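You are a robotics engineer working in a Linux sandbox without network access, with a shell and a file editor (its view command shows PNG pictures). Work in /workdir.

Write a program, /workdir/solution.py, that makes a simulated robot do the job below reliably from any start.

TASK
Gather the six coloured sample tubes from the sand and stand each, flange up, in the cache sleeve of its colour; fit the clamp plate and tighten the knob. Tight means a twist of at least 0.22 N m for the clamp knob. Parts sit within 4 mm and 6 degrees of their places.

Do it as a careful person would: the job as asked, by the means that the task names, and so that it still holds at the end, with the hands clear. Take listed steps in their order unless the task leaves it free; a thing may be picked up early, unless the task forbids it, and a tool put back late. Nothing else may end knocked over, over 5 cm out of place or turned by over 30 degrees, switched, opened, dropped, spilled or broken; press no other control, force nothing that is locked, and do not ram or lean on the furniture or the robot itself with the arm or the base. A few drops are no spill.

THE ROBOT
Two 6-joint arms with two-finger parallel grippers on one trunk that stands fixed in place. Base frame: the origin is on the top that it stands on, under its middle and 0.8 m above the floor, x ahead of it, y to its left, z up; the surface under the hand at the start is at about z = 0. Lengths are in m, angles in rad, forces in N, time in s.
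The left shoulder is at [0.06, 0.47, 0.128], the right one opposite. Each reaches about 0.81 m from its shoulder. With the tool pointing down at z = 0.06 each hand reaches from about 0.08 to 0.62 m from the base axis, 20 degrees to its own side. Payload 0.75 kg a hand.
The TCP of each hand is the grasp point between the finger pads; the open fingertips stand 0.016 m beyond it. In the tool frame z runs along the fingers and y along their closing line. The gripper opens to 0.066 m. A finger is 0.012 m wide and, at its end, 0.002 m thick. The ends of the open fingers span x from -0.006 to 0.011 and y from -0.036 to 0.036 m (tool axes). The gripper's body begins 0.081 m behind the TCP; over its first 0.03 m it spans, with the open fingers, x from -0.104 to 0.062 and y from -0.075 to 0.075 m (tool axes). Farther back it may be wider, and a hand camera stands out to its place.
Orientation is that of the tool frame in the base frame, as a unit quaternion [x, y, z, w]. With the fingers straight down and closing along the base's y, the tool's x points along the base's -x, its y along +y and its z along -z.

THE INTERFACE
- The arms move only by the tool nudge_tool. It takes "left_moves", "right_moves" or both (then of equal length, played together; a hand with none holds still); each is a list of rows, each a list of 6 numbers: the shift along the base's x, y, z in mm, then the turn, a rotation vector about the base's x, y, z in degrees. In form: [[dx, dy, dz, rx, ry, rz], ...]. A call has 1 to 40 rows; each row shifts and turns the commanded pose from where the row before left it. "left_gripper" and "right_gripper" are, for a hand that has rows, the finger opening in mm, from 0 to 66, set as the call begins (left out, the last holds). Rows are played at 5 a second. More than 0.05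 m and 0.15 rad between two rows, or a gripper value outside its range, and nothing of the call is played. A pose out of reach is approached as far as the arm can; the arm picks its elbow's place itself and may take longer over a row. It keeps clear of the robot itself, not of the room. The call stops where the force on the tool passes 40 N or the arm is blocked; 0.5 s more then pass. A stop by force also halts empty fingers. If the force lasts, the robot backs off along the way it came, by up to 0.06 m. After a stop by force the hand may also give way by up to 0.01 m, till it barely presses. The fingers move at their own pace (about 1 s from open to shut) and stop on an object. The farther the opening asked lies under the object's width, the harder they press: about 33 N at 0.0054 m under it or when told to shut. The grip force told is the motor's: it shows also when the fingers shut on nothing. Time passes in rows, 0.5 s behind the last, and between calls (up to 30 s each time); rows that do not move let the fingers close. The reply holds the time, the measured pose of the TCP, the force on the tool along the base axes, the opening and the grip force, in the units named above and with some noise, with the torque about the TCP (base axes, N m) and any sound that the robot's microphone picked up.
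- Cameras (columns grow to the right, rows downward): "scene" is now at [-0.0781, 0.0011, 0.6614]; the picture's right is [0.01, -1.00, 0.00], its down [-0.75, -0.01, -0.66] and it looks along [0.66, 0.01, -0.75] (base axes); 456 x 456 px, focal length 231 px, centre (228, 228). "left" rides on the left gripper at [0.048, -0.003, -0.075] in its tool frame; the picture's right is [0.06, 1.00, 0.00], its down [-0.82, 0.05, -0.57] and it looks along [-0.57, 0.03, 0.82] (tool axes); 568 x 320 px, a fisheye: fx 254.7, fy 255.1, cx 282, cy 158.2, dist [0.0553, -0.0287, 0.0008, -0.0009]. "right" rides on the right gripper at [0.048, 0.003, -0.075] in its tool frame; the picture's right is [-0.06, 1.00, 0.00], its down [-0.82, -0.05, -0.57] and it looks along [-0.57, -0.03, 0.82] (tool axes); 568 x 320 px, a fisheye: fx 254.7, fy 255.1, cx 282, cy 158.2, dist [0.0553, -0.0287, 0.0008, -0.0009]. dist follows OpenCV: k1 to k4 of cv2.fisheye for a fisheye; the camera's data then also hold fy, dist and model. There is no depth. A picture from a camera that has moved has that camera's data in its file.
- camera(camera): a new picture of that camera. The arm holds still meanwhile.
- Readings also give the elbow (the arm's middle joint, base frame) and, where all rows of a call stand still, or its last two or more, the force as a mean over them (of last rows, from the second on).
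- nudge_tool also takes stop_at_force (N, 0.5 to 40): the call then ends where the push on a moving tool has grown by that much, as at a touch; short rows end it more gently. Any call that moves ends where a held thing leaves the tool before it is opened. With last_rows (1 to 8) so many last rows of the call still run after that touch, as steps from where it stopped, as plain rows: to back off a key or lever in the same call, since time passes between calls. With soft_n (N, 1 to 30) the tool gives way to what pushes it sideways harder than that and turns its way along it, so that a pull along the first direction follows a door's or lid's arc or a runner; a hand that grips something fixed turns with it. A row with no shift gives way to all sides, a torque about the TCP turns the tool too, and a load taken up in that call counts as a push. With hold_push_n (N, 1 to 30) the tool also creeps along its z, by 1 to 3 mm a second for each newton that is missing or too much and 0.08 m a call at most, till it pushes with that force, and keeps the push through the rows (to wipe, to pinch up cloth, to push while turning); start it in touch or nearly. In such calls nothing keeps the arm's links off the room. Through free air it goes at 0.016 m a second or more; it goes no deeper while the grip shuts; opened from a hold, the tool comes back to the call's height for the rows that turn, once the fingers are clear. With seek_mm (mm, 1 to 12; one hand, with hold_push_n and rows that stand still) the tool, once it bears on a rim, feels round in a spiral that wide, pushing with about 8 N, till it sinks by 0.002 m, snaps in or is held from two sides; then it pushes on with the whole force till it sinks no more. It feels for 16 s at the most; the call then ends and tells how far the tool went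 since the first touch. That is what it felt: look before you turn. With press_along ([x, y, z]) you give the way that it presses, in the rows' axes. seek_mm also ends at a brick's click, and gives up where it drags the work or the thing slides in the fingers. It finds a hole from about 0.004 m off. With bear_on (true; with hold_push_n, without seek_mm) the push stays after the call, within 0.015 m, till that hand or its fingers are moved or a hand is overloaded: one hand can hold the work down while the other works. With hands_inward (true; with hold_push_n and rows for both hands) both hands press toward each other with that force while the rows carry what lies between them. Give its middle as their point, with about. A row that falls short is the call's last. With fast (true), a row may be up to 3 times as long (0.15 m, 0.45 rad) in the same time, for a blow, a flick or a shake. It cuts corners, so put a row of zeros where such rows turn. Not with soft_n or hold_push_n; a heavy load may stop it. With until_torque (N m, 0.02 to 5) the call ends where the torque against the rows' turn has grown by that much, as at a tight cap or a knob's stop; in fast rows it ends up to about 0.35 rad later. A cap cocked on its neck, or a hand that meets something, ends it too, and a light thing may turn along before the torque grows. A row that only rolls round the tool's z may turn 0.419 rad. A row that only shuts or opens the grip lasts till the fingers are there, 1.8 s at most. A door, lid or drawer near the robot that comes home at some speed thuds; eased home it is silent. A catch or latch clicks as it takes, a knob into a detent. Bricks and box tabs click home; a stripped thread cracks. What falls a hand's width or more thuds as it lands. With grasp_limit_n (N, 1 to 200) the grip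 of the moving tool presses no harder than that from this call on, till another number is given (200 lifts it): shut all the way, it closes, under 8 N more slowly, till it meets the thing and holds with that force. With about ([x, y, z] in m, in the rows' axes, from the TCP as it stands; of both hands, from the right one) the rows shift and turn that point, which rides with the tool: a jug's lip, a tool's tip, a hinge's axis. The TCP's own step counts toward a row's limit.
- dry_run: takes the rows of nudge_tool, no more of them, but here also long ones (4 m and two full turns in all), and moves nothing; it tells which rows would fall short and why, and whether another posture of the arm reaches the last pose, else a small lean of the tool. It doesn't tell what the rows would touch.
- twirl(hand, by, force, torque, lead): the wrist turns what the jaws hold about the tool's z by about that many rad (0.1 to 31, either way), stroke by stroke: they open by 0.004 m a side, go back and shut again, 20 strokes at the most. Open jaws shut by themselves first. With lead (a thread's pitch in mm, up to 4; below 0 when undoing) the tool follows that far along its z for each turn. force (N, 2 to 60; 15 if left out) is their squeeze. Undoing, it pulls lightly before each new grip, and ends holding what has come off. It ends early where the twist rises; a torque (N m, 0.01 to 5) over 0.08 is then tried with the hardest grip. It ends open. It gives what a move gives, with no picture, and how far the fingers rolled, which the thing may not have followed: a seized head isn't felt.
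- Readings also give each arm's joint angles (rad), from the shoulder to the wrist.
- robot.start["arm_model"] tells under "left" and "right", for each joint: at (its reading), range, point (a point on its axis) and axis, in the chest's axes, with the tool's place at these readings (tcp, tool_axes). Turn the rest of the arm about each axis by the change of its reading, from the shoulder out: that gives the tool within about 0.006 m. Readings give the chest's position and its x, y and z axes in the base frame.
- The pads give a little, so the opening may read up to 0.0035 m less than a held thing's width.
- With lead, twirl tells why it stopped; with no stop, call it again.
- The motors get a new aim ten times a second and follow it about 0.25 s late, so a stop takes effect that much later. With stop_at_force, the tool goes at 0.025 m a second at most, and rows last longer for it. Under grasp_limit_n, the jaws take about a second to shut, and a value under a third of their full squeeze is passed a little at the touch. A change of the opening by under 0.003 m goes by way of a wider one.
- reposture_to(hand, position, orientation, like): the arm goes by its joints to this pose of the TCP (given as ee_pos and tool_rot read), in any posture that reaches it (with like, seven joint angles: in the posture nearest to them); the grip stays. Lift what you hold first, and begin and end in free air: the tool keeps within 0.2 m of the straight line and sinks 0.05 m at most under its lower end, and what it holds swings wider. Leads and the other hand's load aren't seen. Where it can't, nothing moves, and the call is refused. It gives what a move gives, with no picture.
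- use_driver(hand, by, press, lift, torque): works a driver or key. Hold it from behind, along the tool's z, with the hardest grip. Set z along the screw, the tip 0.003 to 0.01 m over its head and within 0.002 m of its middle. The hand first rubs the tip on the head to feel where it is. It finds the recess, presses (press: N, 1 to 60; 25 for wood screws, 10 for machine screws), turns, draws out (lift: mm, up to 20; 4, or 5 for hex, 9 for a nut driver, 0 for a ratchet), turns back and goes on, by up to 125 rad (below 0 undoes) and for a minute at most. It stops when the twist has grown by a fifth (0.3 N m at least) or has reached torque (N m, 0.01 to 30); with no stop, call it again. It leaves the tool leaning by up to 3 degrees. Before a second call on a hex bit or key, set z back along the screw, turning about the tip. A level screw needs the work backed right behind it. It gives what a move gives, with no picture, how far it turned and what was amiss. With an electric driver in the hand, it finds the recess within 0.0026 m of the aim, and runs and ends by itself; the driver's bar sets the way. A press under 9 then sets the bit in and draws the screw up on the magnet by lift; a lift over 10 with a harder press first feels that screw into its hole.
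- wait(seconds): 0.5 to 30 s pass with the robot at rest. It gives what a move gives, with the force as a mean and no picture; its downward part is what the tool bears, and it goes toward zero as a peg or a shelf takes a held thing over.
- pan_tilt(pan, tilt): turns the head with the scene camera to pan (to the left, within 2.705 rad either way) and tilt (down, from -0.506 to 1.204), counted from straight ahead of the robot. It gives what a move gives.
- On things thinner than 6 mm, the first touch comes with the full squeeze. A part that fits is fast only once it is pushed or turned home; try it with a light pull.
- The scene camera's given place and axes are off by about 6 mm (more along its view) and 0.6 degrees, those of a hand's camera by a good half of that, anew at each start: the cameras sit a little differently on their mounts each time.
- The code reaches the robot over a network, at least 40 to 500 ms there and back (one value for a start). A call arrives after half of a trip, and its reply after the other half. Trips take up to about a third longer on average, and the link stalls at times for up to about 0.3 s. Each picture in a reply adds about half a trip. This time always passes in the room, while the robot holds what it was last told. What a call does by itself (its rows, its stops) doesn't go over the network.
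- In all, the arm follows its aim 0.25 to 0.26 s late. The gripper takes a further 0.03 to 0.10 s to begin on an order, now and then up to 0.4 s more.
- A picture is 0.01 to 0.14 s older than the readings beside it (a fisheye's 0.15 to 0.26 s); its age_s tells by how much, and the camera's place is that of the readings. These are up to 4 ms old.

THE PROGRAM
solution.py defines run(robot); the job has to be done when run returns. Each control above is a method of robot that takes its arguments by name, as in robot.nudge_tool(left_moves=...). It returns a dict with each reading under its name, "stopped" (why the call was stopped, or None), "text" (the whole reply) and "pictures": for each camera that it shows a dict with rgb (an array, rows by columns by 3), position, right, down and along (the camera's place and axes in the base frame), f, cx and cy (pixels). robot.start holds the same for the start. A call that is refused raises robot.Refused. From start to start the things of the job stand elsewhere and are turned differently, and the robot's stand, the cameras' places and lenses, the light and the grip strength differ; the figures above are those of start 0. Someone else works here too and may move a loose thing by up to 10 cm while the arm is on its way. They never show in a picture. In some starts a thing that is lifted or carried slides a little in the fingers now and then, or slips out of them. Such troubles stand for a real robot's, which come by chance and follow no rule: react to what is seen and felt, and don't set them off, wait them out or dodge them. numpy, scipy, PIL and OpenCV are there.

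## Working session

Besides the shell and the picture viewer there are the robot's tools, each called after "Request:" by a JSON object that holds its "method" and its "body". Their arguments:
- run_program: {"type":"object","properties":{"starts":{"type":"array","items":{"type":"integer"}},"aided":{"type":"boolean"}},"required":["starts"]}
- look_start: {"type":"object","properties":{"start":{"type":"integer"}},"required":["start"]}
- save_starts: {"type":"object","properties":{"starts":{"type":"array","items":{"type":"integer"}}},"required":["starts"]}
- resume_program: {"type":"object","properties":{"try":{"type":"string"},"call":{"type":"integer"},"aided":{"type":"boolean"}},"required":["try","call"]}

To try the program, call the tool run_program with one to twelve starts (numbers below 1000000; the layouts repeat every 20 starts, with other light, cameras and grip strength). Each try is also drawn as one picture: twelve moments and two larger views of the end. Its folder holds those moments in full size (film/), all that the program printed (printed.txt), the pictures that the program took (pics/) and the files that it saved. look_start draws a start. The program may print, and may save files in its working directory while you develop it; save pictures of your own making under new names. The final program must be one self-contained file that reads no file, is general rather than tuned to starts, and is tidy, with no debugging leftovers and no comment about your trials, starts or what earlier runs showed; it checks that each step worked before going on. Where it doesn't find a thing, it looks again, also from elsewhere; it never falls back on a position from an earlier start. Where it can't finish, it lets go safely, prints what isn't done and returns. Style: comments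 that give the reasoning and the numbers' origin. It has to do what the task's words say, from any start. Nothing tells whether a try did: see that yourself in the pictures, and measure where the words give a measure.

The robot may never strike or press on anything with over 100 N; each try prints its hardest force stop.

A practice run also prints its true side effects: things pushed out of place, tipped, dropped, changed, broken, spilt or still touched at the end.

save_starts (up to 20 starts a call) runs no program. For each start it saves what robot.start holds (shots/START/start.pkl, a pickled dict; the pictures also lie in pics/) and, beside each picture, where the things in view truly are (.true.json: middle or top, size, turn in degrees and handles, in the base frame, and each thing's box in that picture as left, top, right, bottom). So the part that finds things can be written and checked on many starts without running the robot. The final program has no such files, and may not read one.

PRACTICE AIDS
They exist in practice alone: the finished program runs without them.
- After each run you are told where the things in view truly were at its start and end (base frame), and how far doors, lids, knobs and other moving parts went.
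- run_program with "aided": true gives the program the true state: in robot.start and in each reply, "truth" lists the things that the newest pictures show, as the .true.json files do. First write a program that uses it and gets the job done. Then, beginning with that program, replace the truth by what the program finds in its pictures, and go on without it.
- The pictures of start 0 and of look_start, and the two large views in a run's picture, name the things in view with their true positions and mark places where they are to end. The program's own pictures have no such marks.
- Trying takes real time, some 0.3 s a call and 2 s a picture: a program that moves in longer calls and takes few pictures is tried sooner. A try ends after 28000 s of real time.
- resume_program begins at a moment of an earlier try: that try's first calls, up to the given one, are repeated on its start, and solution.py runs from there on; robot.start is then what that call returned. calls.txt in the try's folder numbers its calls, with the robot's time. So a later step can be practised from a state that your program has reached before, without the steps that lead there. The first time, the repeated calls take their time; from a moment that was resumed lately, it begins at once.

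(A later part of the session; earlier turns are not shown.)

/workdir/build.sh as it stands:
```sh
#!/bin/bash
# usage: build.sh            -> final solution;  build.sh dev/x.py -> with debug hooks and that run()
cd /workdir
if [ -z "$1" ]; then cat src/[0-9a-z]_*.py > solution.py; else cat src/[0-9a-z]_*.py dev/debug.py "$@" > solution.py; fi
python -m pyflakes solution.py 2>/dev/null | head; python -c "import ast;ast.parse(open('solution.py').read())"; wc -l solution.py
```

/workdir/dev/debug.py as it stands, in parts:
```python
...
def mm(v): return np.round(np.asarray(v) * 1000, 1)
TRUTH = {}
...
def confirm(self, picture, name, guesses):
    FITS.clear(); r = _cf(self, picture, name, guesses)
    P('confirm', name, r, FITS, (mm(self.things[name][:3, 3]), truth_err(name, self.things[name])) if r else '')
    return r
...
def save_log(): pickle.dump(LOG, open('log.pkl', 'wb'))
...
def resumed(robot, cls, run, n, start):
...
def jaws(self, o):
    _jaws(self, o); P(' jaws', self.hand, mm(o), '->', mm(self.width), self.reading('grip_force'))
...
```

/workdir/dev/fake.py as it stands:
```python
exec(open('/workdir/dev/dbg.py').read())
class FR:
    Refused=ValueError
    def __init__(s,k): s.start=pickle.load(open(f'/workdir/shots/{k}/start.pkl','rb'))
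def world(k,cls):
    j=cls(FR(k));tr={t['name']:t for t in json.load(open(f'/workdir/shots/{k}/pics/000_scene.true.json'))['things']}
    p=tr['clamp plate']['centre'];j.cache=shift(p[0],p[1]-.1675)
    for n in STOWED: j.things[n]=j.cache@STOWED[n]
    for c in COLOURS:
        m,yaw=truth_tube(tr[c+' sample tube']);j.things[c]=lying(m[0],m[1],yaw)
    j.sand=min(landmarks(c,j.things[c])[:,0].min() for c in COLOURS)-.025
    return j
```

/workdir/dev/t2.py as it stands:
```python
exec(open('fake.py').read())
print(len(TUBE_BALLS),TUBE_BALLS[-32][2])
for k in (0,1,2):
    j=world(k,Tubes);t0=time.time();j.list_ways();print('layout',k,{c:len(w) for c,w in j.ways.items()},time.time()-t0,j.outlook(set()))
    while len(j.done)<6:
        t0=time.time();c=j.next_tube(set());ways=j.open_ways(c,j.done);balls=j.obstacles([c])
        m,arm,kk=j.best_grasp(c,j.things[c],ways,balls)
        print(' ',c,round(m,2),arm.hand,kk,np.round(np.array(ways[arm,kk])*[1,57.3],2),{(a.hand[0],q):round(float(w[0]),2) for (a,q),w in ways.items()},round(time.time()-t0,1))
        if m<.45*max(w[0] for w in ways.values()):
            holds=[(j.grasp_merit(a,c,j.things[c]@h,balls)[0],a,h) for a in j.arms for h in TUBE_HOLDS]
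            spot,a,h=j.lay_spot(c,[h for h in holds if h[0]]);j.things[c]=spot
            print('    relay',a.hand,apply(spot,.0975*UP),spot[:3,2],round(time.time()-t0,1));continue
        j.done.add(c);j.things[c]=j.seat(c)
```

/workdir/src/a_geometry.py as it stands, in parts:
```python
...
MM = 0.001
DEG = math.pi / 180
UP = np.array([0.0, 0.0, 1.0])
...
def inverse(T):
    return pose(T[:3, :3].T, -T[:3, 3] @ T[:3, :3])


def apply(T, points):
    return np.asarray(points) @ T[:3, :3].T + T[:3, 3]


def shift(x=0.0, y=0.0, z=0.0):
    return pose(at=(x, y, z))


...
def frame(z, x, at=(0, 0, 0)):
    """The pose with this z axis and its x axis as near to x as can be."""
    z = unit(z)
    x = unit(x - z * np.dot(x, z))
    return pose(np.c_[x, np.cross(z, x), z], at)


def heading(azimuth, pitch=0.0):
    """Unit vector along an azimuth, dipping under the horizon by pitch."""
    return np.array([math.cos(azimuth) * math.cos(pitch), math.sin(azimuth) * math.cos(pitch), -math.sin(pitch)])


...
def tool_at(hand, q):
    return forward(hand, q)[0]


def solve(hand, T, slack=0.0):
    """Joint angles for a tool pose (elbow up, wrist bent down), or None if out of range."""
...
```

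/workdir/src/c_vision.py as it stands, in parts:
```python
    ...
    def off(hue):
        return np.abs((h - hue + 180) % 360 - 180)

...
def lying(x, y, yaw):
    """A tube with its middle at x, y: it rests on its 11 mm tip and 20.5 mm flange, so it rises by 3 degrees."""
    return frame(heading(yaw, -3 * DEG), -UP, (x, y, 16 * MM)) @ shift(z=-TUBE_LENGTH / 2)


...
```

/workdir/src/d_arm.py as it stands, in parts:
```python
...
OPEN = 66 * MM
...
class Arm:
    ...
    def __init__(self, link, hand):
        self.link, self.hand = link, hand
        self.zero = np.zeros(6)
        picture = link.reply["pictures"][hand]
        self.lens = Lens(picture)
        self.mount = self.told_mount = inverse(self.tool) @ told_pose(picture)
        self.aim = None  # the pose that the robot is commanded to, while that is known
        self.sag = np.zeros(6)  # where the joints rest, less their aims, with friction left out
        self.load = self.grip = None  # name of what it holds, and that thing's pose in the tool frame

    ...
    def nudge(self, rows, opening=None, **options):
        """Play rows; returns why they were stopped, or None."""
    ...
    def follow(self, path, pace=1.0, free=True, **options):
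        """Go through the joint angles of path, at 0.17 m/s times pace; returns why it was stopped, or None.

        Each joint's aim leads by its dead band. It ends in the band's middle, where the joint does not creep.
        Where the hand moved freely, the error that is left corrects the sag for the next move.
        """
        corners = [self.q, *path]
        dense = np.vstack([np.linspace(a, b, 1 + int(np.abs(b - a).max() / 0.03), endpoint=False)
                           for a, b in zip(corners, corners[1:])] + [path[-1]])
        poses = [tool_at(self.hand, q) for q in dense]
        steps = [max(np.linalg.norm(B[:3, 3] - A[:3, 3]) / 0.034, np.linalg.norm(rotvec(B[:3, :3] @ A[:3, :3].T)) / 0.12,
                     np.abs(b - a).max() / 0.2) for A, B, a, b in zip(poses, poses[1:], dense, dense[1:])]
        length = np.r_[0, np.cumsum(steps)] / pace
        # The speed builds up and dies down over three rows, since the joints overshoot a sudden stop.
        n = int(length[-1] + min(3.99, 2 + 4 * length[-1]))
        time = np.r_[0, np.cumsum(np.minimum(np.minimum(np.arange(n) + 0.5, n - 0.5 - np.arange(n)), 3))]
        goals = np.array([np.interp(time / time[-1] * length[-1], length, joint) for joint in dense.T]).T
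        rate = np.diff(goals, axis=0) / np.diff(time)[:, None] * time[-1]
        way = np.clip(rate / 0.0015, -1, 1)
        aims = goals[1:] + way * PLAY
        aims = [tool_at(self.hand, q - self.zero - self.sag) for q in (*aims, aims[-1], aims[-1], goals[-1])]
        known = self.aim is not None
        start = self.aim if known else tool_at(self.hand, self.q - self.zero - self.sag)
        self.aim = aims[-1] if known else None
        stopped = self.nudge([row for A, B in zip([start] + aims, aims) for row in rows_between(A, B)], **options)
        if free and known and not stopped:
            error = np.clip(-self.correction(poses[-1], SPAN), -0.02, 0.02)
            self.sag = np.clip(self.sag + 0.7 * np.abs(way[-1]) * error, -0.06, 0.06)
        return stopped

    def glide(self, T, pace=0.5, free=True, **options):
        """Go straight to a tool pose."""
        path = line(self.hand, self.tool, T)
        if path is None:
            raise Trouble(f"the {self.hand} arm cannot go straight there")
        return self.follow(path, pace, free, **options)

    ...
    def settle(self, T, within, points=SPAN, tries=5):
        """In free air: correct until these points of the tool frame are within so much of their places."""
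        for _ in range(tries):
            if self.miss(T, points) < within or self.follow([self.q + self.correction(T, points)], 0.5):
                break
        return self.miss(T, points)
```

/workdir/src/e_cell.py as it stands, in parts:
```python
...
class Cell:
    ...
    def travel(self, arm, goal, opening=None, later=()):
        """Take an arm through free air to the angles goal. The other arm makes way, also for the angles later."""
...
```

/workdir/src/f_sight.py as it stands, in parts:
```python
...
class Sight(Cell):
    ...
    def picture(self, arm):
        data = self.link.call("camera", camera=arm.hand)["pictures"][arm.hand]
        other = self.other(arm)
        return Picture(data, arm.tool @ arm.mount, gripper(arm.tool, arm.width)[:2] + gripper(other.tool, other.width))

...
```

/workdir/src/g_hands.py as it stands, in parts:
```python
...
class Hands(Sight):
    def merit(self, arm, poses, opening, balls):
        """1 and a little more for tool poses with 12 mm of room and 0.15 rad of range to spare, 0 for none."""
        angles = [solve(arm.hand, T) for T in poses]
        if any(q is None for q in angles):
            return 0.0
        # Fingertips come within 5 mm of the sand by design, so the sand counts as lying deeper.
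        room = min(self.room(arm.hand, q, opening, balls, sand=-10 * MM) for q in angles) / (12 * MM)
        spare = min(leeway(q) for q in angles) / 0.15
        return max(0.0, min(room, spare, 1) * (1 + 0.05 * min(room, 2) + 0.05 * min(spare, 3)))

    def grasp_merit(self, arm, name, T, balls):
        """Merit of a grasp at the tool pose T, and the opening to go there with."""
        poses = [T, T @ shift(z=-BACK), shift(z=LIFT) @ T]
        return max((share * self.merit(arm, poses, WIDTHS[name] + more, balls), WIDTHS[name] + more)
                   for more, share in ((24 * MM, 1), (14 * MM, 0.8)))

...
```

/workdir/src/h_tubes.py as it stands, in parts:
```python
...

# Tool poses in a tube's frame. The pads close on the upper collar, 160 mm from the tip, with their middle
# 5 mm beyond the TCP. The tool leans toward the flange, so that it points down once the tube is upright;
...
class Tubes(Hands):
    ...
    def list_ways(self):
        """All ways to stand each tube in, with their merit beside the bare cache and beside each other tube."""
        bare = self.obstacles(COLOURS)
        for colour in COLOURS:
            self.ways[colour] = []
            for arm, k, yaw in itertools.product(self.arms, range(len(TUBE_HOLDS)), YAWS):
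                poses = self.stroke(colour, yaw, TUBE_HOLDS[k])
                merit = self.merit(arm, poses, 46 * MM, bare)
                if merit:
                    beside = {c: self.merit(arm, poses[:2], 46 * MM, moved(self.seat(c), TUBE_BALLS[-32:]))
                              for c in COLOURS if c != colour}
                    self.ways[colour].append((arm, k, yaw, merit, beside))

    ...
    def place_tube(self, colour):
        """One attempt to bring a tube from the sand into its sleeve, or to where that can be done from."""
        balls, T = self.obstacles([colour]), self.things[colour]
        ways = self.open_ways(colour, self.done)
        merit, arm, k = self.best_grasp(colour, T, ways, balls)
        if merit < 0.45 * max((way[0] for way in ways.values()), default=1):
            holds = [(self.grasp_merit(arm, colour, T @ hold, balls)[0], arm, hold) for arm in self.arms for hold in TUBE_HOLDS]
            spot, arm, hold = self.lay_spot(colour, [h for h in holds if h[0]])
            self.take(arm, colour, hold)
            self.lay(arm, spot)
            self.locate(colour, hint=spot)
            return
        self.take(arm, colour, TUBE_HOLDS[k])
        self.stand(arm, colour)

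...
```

View /workdir/v/a.png

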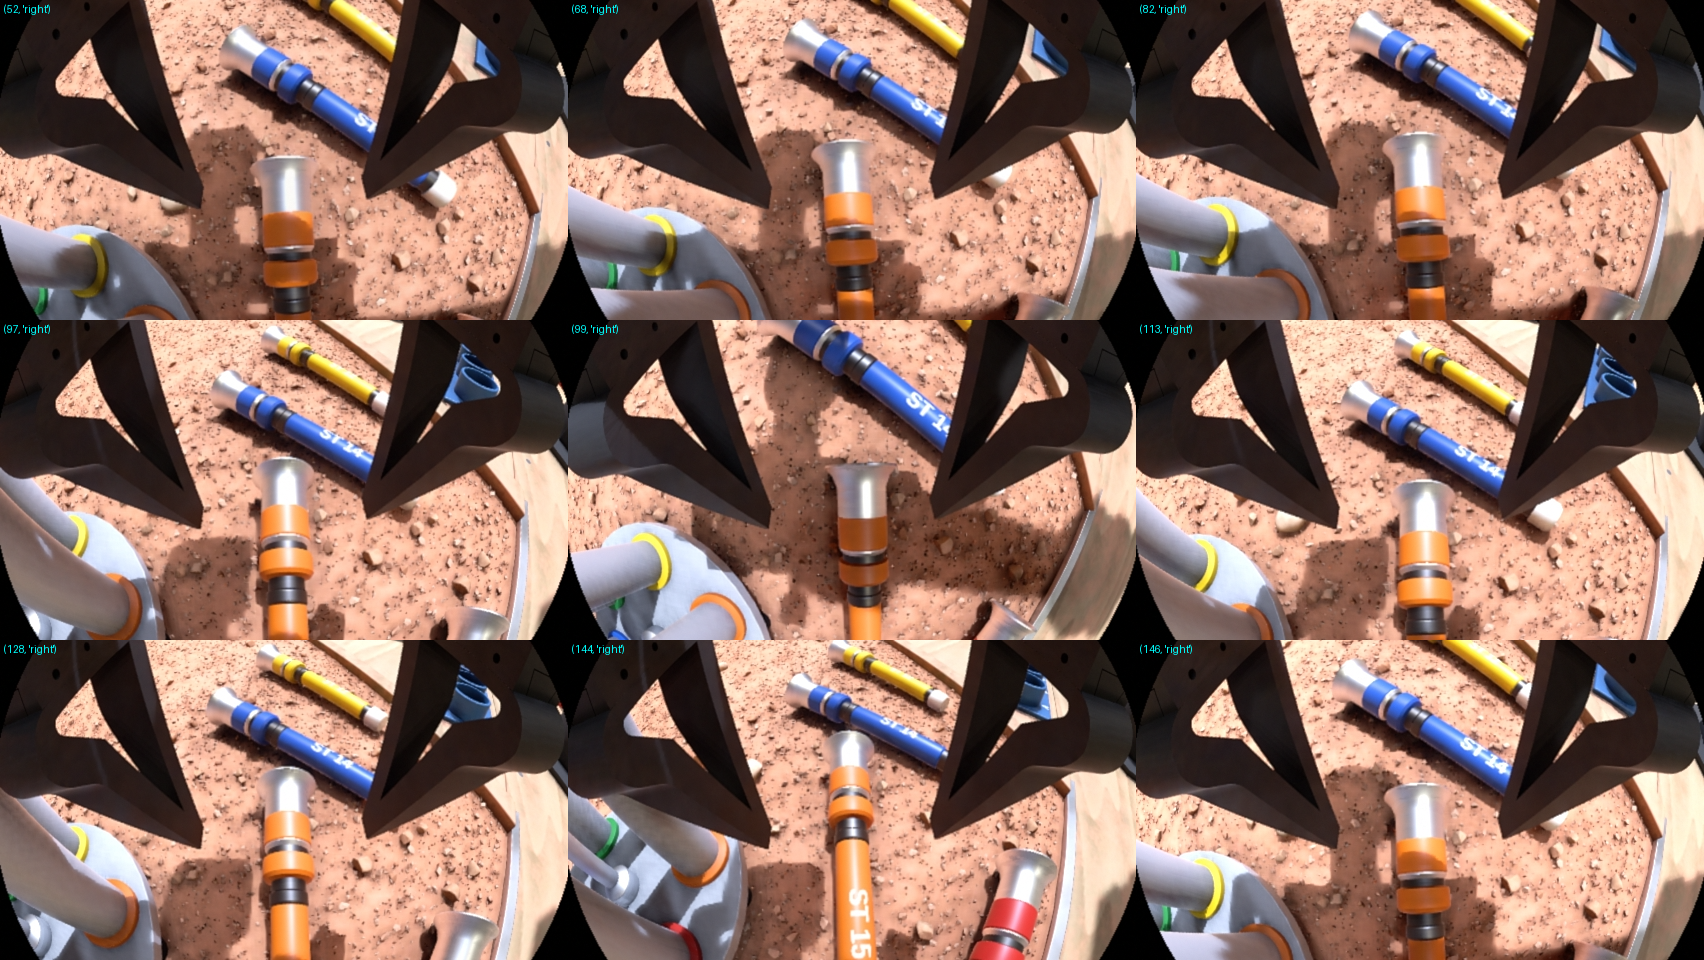

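```bash
cd /workdir; cat > dev/x3.py <<'E'
def run(robot):
    j = resumed(robot, Tubes, '008', 50, 6)
    for a in j.arms: a.__dict__.pop('play', None)
    a = j.arms[1]; c = 'red'
    def tr():
        t = TRUTH[c + ' sample tube']; return t['centre'], t['tilt'], t['yaw']
    def hold_of(s, clear, tilt, side):
        H = frame(heading(0, tilt * DEG), side * heading(0, (tilt + 90) * DEG), s * MM * UP) @ shift(-2.5 * MM, 0, 0)
        low = apply(lying(0, 0, 0) @ H, [(-.006, 0, .016), (.011, 0, .016)])[:, 2].min()
        return H @ shift(z=(low - clear * MM) / math.cos(tilt * DEG))
    try:
        j.travel(a, solve('right', j.things[c] @ hold_of(160, 10, 0, -1) @ shift(z=-.08)), OPEN)
        j.confirm(j.picture(a), c, [j.things[c]]); off = apply(j.things[c], .0975 * UP) - tr()[0]
        for tilt, side in ((0, -1), (15, -1), (30, -1), (40, -1)):
            for s, clear in ((160, 10), (153, 10), (147, 10), (141, 10), (160, 7), (147, 7), (147, 13)):
                m, _, yaw = tr(); tube = lying(m[0] + off[0], m[1] + off[1], (yaw - 90 + .5) * DEG)
                T = tube @ hold_of(s, clear, tilt, side)
                a.glide(T, .4, opening=.042); a.settle(T, 1.2 * MM, tries=3); a.jaws(0); w0 = a.width
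                g = mm(apply(inverse(tube) @ a.tool, (.0025, 0, .016)))
                T0 = a.tool; a.glide(shift(z=.03) @ T0, .5); t1 = tr()[1] - 0
                a.nudge([[0, 0, 25, 0, 0, 0], [0, 0, -25, 0, 0, 0]] * 2); t2 = tr()[1]
                print(tilt, side, s, clear, 'tip at', g, 'w', mm(w0), mm(a.width), 'tilt', t1, t2)
                if a.width > .015: a.glide(shift(z=.001) @ T0, .3, free=False)
                a.jaws(.042)
    finally: save_log()
E
./build.sh dev/x3.py
```

```text
1477 solution.py
```

Request:
{"method": "resume_program", "body": {"try": "008_start6", "call": 50, "aided": true}}

```text
start 6: the program ran to its end; ended at 632 s after 237 calls; force stops 0; side effects: none; picture: runs/011_start6/film.png
truly, at the start (base frame, m): red sample tube middle [0.262, -0.039, 0.016], turned 0.0 degrees; yellow sample tube middle [0.464, -0.33, 0.016], turned 72.0 degrees; green sample tube middle [0.28, 0.184, 0.016], turned -168.0 degrees; blue sample tube middle [0.419, -0.215, 0.016], turned 84.0 degrees; orange sample tube middle [0.369, -0.079, 0.016], turned 36.0 degrees; purple sample tube middle [0.456, 0.32, 0.016], turned -66.0 degrees; clamp plate middle [0.459, 0.182, 0.054], turned -90.0 degrees; clamp knob middle [0.377, 0.102, 0.042], turned -90.0 degrees; crust crumb middle [0.307, -0.035, 0.004], turned -38.0 degrees; sample cache middle [0.45, 0.071, 0.134], turned -90.0 degrees; crust crumb middle [0.304, -0.079, 0.004], turned 0.0 degrees; crust crumb middle [0.309, 0.232, 0.004], turned 4.0 degrees; crust crumb middle [0.251, 0.197, 0.004], turned -1.0 degrees; crust crumb middle [0.338, 0.157, 0.004], turned -90.0 degrees; crust crumb middle [0.316, 0.143, 0.004], turned -83.0 degrees; crust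 crumb middle [0.353, 0.21, 0.004], turned -29.0 degrees
truly, at the end (base frame, m): red sample tube middle [0.269, -0.012, 0.016], turned 2.0 degrees; yellow sample tube middle [0.464, -0.33, 0.016], turned 72.0 degrees; green sample tube middle [0.28, 0.184, 0.016], turned -168.0 degrees; blue sample tube middle [0.419, -0.215, 0.016], turned 84.0 degrees; orange sample tube middle [0.369, -0.079, 0.016], turned 36.0 degrees; purple sample tube middle [0.456, 0.32, 0.016], turned -66.0 degrees; clamp plate middle [0.459, 0.182, 0.054], turned -90.0 degrees; clamp knob middle [0.377, 0.102, 0.042], turned -90.0 degrees; crust crumb middle [0.304, -0.079, 0.004], turned 0.0 degrees; crust crumb middle [0.307, -0.035, 0.004], turned -38.0 degrees; crust crumb middle [0.344, 0.004, 0.003], turned -38.0 degrees; crust crumb middle [0.316, 0.143, 0.004], turned -83.0 degrees; crust crumb middle [0.338, 0.157, 0.004], turned -90.0 degrees; crust crumb middle [0.323, 0.041, 0.003], turned -72.0 degrees; crust crumb middle [0.255, 0.152, 0.003], turned -69.0 degrees; crust crumb middle [0.389, 0.162, 0.003], turned 42.0 degrees
0 -1 160 10 tip at [  9.9   0.4 160.4] w 26.6 26.4 tilt 93 94
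0 -1 153 10 tip at [  8.1  -1.4 153.2] w 26.2 26.2 tilt 93 92
0 -1 147 10 tip at [  8.   -0.1 147.9] w 26.1 26.1 tilt 93 92
0 -1 141 10 tip at [  7.7   1.2 141.1] w 27.0 27.0 tilt 93 92
0 -1 160 7 tip at [ 11.5  -0.8 161.1] w 25.8 25.5 tilt 93 92
0 -1 147 7 tip at [ 10.9   0.9 145.9] w 27.1 27.1 tilt 93 92
0 -1 147 13 tip at [  6.7  -0.6 148.2] w 27.1 27.1 tilt 94 93
15 -1 160 10 tip at [  5.5   0.6 156.6] w 26.0 26.0 tilt 93 92
15 -1 153 10 tip at [  7.2  -0.6 150.9] w 26.1 26.1 tilt 93 92
15 -1 147 10 tip at [  6.    0.4 145.3] w 27.2 27.2 tilt 93 92
15 -1 141 10 tip at [  6.6  -1.8 139.4] w 27.7 27.7 tilt 93 92
15 -1 160 7 tip at [  9.7  -1.3 156.3] w 26.8 26.8 tilt 93 92
15 -1 147 7 tip at [  9.2  -0.4 144.6] w 27.0 27.0 tilt 93 92
15 -1 147 13 tip at [  3.6   1.4 145.4] w 27.6 27.6 tilt 93 92
30 -1 160 10 tip at [  4.6   0.3 157.4] w 27.0 27.0 tilt 93 92
30 -1 153 10 tip at [  3.8   0.3 149.3] w 26.5 26.5 tilt 93 92
30 -1 147 10 tip at [  4.6   0.6 143.5] w 27.5 27.5 tilt 93 92
30 -1 141 10 tip at [  4.6   1.  139. ] w 27.1 27.1 tilt 93 92
30 -1 160 7 tip at [  7.3   0.9 155.2] w 26.1 26.1 tilt 93 92
30 -1 147 7 tip at [  7.1   0.5 143. ] w 27.0 27.0 tilt 93 92
30 -1 147 13 tip at [  0.7   1.5 147. ] w 26.7 26.7 tilt 93 92
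40 -1 160 10 tip at [  4.3  -0.1 157.3] w 26.1 26.1 tilt 93 92
40 -1 153 10 tip at [  2.7  -0.9 149.7] w 26.2 26.2 tilt 93 92
40 -1 147 10 tip at [  4.1  -2.8 144.9] w 27.1 27.1 tilt 93 92
40 -1 141 10 tip at [  2.4  -0.4 138.4] w 27.8 27.8 tilt 93 92
40 -1 160 7 tip at [  7.9  -2.5 155.8] w 26.0 26.0 tilt 93 92
40 -1 147 7 tip at [  5.8   1.  141.6] w 27.2 27.2 tilt 93 92
40 -1 147 13 tip at [ -0.3   1.2 148. ] w 26.3 26.3 tilt 93 92
```

```bash
cd /workdir; python - <<'E'
s=open('src/h_tubes.py').read()
a=s.index("# Tool poses in a tube's frame.");b=s.index("HOVER =")
s=s[:a]+'''def tube_hold(tilt, side):
    """Tool pose in a lying tube's frame, leaning toward the flange by tilt, with the camera on either side.

    The pads span both collars, 148 mm from the tip. The fingertips stay 9 mm over the sand, where they
    pass over the crumbs, which are up to 8 mm high.
    """
    T = frame(heading(0, tilt), side * heading(0, tilt + 90 * DEG), 148 * MM * UP) @ shift(x=-2.5 * MM)
    lowest = apply(lying(0, 0, 0) @ T, [(-6 * MM, 0, 16 * MM), (11 * MM, 0, 16 * MM)])[:, 2].min()
    return T @ shift(z=(lowest - 9 * MM) / math.cos(tilt))


# The more the tool leans, the less of the pads is on the tube, so the less that hold is worth.
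TUBE_HOLDS = [tube_hold(tilt * DEG, side) for tilt in (0, 12, 24, 36) for side in (1, -1)]
WORTH = np.repeat([1, 1, 0.9, 0.75], 2)
'''+s[b:]
s=s.replace("merit = self.merit(arm, poses, 46 * MM, bare)\n","merit = WORTH[k] * self.merit(arm, poses, 46 * MM, bare)\n")
s=s.replace("holds = [(self.grasp_merit(arm, colour, T @ hold, balls)[0], arm, hold) for arm in self.arms for hold in TUBE_HOLDS]","holds = [(worth * self.grasp_merit(arm, colour, T @ hold, balls)[0], arm, hold)\n                     for arm in self.arms for hold, worth in zip(TUBE_HOLDS, WORTH)]")
open('src/h_tubes.py','w').write(s)
s=open('src/g_hands.py').read()
s=s.replace("((24 * MM, 1), (14 * MM, 0.8))","((18 * MM, 1), (12 * MM, 0.8))")
s=s.replace("within 5 mm of the sand by design","within 9 mm of the sand by design")
open('src/g_hands.py','w').write(s)
s=open('src/d_arm.py').read()
s=s.replace('''                self.aim = None
                return reply["stopped"]''','''                self.aim = None
                return reply["stopped"]''')
s=s.replace("start = self.aim if known else tool_at(self.hand, self.q - self.zero - self.sag)","start = self.aim if known else tool_at(self.hand, self.q - self.zero)  # a stop sets the aim to the reading")
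open('src/d_arm.py','w').write(s)
E
cd dev; python t2.py | cut -c1-260
```

```text
45 0.135
layout 0 {'green': 32, 'blue': 62, 'purple': 124, 'red': 166, 'orange': 121, 'yellow': 66} 13.874210119247437 1.0
  red 1.23 right 3 [ 1.22 20.  ] {('l', 0): 1.21, ('l', 1): 1.21, ('l', 2): 1.22, ('l', 3): 1.22, ('l', 4): 1.1, ('l', 5): 1.1, ('l', 6): 0.91, ('l', 7): 0.91, ('r', 0): 1.21, ('r', 1): 1.21, ('r', 2): 1.22, ('r', 3): 1.22, ('r', 4): 1.1, ('r', 5): 1.1, ('r', 
  yellow 1.18 right 0 [ 1.21 90.01] {('r', 0): 1.21, ('r', 1): 1.21, ('r', 2): 1.22, ('r', 3): 1.22, ('r', 4): 1.1, ('r', 5): 1.1, ('r', 6): 0.89, ('r', 7): 0.89} 0.5
  orange 1.14 right 3 [ 1.21 80.01] {('r', 0): 1.11, ('r', 1): 1.18, ('r', 2): 1.21, ('r', 3): 1.21, ('r', 4): 1.08, ('r', 5): 1.08, ('r', 6): 0.86, ('r', 7): 0.86} 0.4
  green 1.12 left 3 [  1.11 -90.01] {('l', 0): 0.07, ('l', 1): 0.07, ('l', 2): 1.01, ('l', 3): 1.11, ('l', 4): 1.01, ('l', 5): 1.03, ('l', 6): 0.11, ('l', 7): 0.09} 0.3
  purple 1.18 left 2 [  1.22 -80.01] {('l', 0): 1.2, ('l', 1): 1.18, ('l', 2): 1.22, ('l', 3): 1.22, ('l', 4): 1.1, ('l', 5): 1.1, ('l', 6): 0.91, ('l', 7): 0.91} 0.2
  blue 0.01 left 2 [  1.2  -90.01] {('l', 0): 1.19, ('l', 1): 1.15, ('l', 2): 1.2, ('l', 3): 1.2, ('l', 4): 1.04, ('l', 5): 1.05, ('l', 6): 0.12, ('l', 7): 0.12} 0.0
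    relay right [ 0.3348 -0.1     0.016 ] [-0.4993  0.8648  0.0523] 5.4
  blue 1.19 left 3 [  1.2  -90.01] {('l', 0): 1.19, ('l', 1): 1.15, ('l', 2): 1.2, ('l', 3): 1.2, ('l', 4): 1.04, ('l', 5): 1.05, ('l', 6): 0.12, ('l', 7): 0.12} 0.1
layout 1 {'green': 49, 'blue': 66, 'purple': 136, 'red': 169, 'orange': 139, 'yellow': 77} 15.747665643692017 1.0
  red 1.23 right 3 [ 1.22 20.  ] {('l', 0): 1.21, ('l', 1): 1.21, ('l', 2): 1.22, ('l', 3): 1.22, ('l', 4): 1.1, ('l', 5): 1.1, ('l', 6): 0.91, ('l', 7): 0.91, ('r', 0): 1.21, ('r', 1): 1.21, ('r', 2): 1.22, ('r', 3): 1.22, ('r', 4): 1.1, ('r', 5): 1.1, ('r', 
  purple 1.18 left 2 [  1.22 -90.01] {('l', 0): 1.17, ('l', 1): 1.12, ('l', 2): 1.22, ('l', 3): 1.22, ('l', 4): 1.1, ('l', 5): 1.1, ('l', 6): 0.91, ('l', 7): 0.91, ('r', 0): 0.1, ('r', 1): 0.12, ('r', 2): 0.12, ('r', 3): 0.12} 0.4
  yellow 1.16 right 0 [ 1.2  90.01] {('r', 0): 1.2, ('r', 1): 1.2, ('r', 2): 1.22, ('r', 3): 1.22, ('r', 4): 1.1, ('r', 5): 1.1, ('r', 6): 0.91, ('r', 7): 0.91} 0.2
  orange 1.14 right 3 [ 1.21 80.01] {('r', 0): 1.08, ('r', 1): 1.18, ('r', 2): 1.2, ('r', 3): 1.21, ('r', 4): 1.09, ('r', 5): 1.09, ('r', 6): 0.85, ('r', 7): 0.85} 0.3
  green 1.12 left 3 [   1.11 -100.01] {('l', 1): 0.03, ('l', 2): 1.03, ('l', 3): 1.11, ('l', 4): 0.18, ('l', 5): 0.18} 0.1
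  blue 0.01 left 3 [   1.21 -100.01] {('l', 0): 1.2, ('l', 1): 1.17, ('l', 2): 1.21, ('l', 3): 1.21, ('l', 4): 1.1, ('l', 5): 1.1, ('l', 6): 0.67, ('l', 7): 0.71} 0.0
    relay right [ 0.2448 -0.      0.016 ] [0.     0.9986 0.0523] 7.6
  blue 1.22 left 3 [   1.21 -100.01] {('l', 0): 1.2, ('l', 1): 1.17, ('l', 2): 1.21, ('l', 3): 1.21, ('l', 4): 1.1, ('l', 5): 1.1, ('l', 6): 0.67, ('l', 7): 0.71} 0.2
layout 2 {'green': 33, 'blue': 60, 'purple': 117, 'red': 169, 'orange': 126, 'yellow': 65} 12.915803670883179 1.0
  red 1.23 right 3 [ 1.22 20.  ] {('l', 0): 1.21, ('l', 1): 1.21, ('l', 2): 1.22, ('l', 3): 1.22, ('l', 4): 1.1, ('l', 5): 1.1, ('l', 6): 0.89, ('l', 7): 0.89, ('r', 0): 1.21, ('r', 1): 1.21, ('r', 2): 1.22, ('r', 3): 1.22, ('r', 4): 1.1, ('r', 5): 1.1, ('r', 
  purple 1.18 left 2 [  1.22 -90.01] {('l', 0): 1.21, ('l', 1): 1.15, ('l', 2): 1.22, ('l', 3): 1.22, ('l', 4): 1.1, ('l', 5): 1.1, ('l', 6): 0.91, ('l', 7): 0.91, ('r', 0): 0.1, ('r', 1): 0.12, ('r', 2): 0.12, ('r', 3): 0.12} 0.5
  green 0.2 left 3 [  0.19 -90.01] {('l', 3): 0.19, ('r', 0): 0.07, ('r', 1): 0.07, ('r', 2): 1.04, ('r', 3): 1.13, ('r', 4): 1.04, ('r', 5): 1.05, ('r', 6): 0.11, ('r', 7): 0.43} 0.2
    relay left [0.2948 0.1    0.016 ] [ 0.     -0.9986  0.0523] 1.3
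  green 1.14 right 3 [ 1.13 90.01] {('l', 3): 0.19, ('r', 0): 0.07, ('r', 1): 0.07, ('r', 2): 1.04, ('r', 3): 1.13, ('r', 4): 1.04, ('r', 5): 1.05, ('r', 6): 0.11, ('r', 7): 0.43} 0.3
  yellow 1.15 right 0 [ 1.19 90.01] {('r', 0): 1.19, ('r', 1): 1.19, ('r', 2): 1.21, ('r', 3): 1.21, ('r', 4): 1.1, ('r', 5): 1.1, ('r', 6): 0.91, ('r', 7): 0.91} 0.2
  orange 1.14 right 3 [ 1.21 80.01] {('r', 0): 1.11, ('r', 1): 1.2, ('r', 2): 1.21, ('r', 3): 1.21, ('r', 4): 1.1, ('r', 5): 1.1, ('r', 6): 0.87, ('r', 7): 0.87} 0.2
  blue 0.01 left 3 [  1.2  -90.01] {('l', 0): 1.17, ('l', 1): 0.63, ('l', 2): 1.2, ('l', 3): 1.2, ('l', 4): 0.62, ('l', 5): 0.62} 0.0
    relay right [ 0.2948 -0.      0.016 ] [0.     0.9986 0.0523] 3.5
  blue 1.21 left 3 [  1.2  -90.01] {('l', 0): 1.17, ('l', 1): 0.63, ('l', 2): 1.2, ('l', 3): 1.2, ('l', 4): 0.62, ('l', 5): 0.62} 0.1
```

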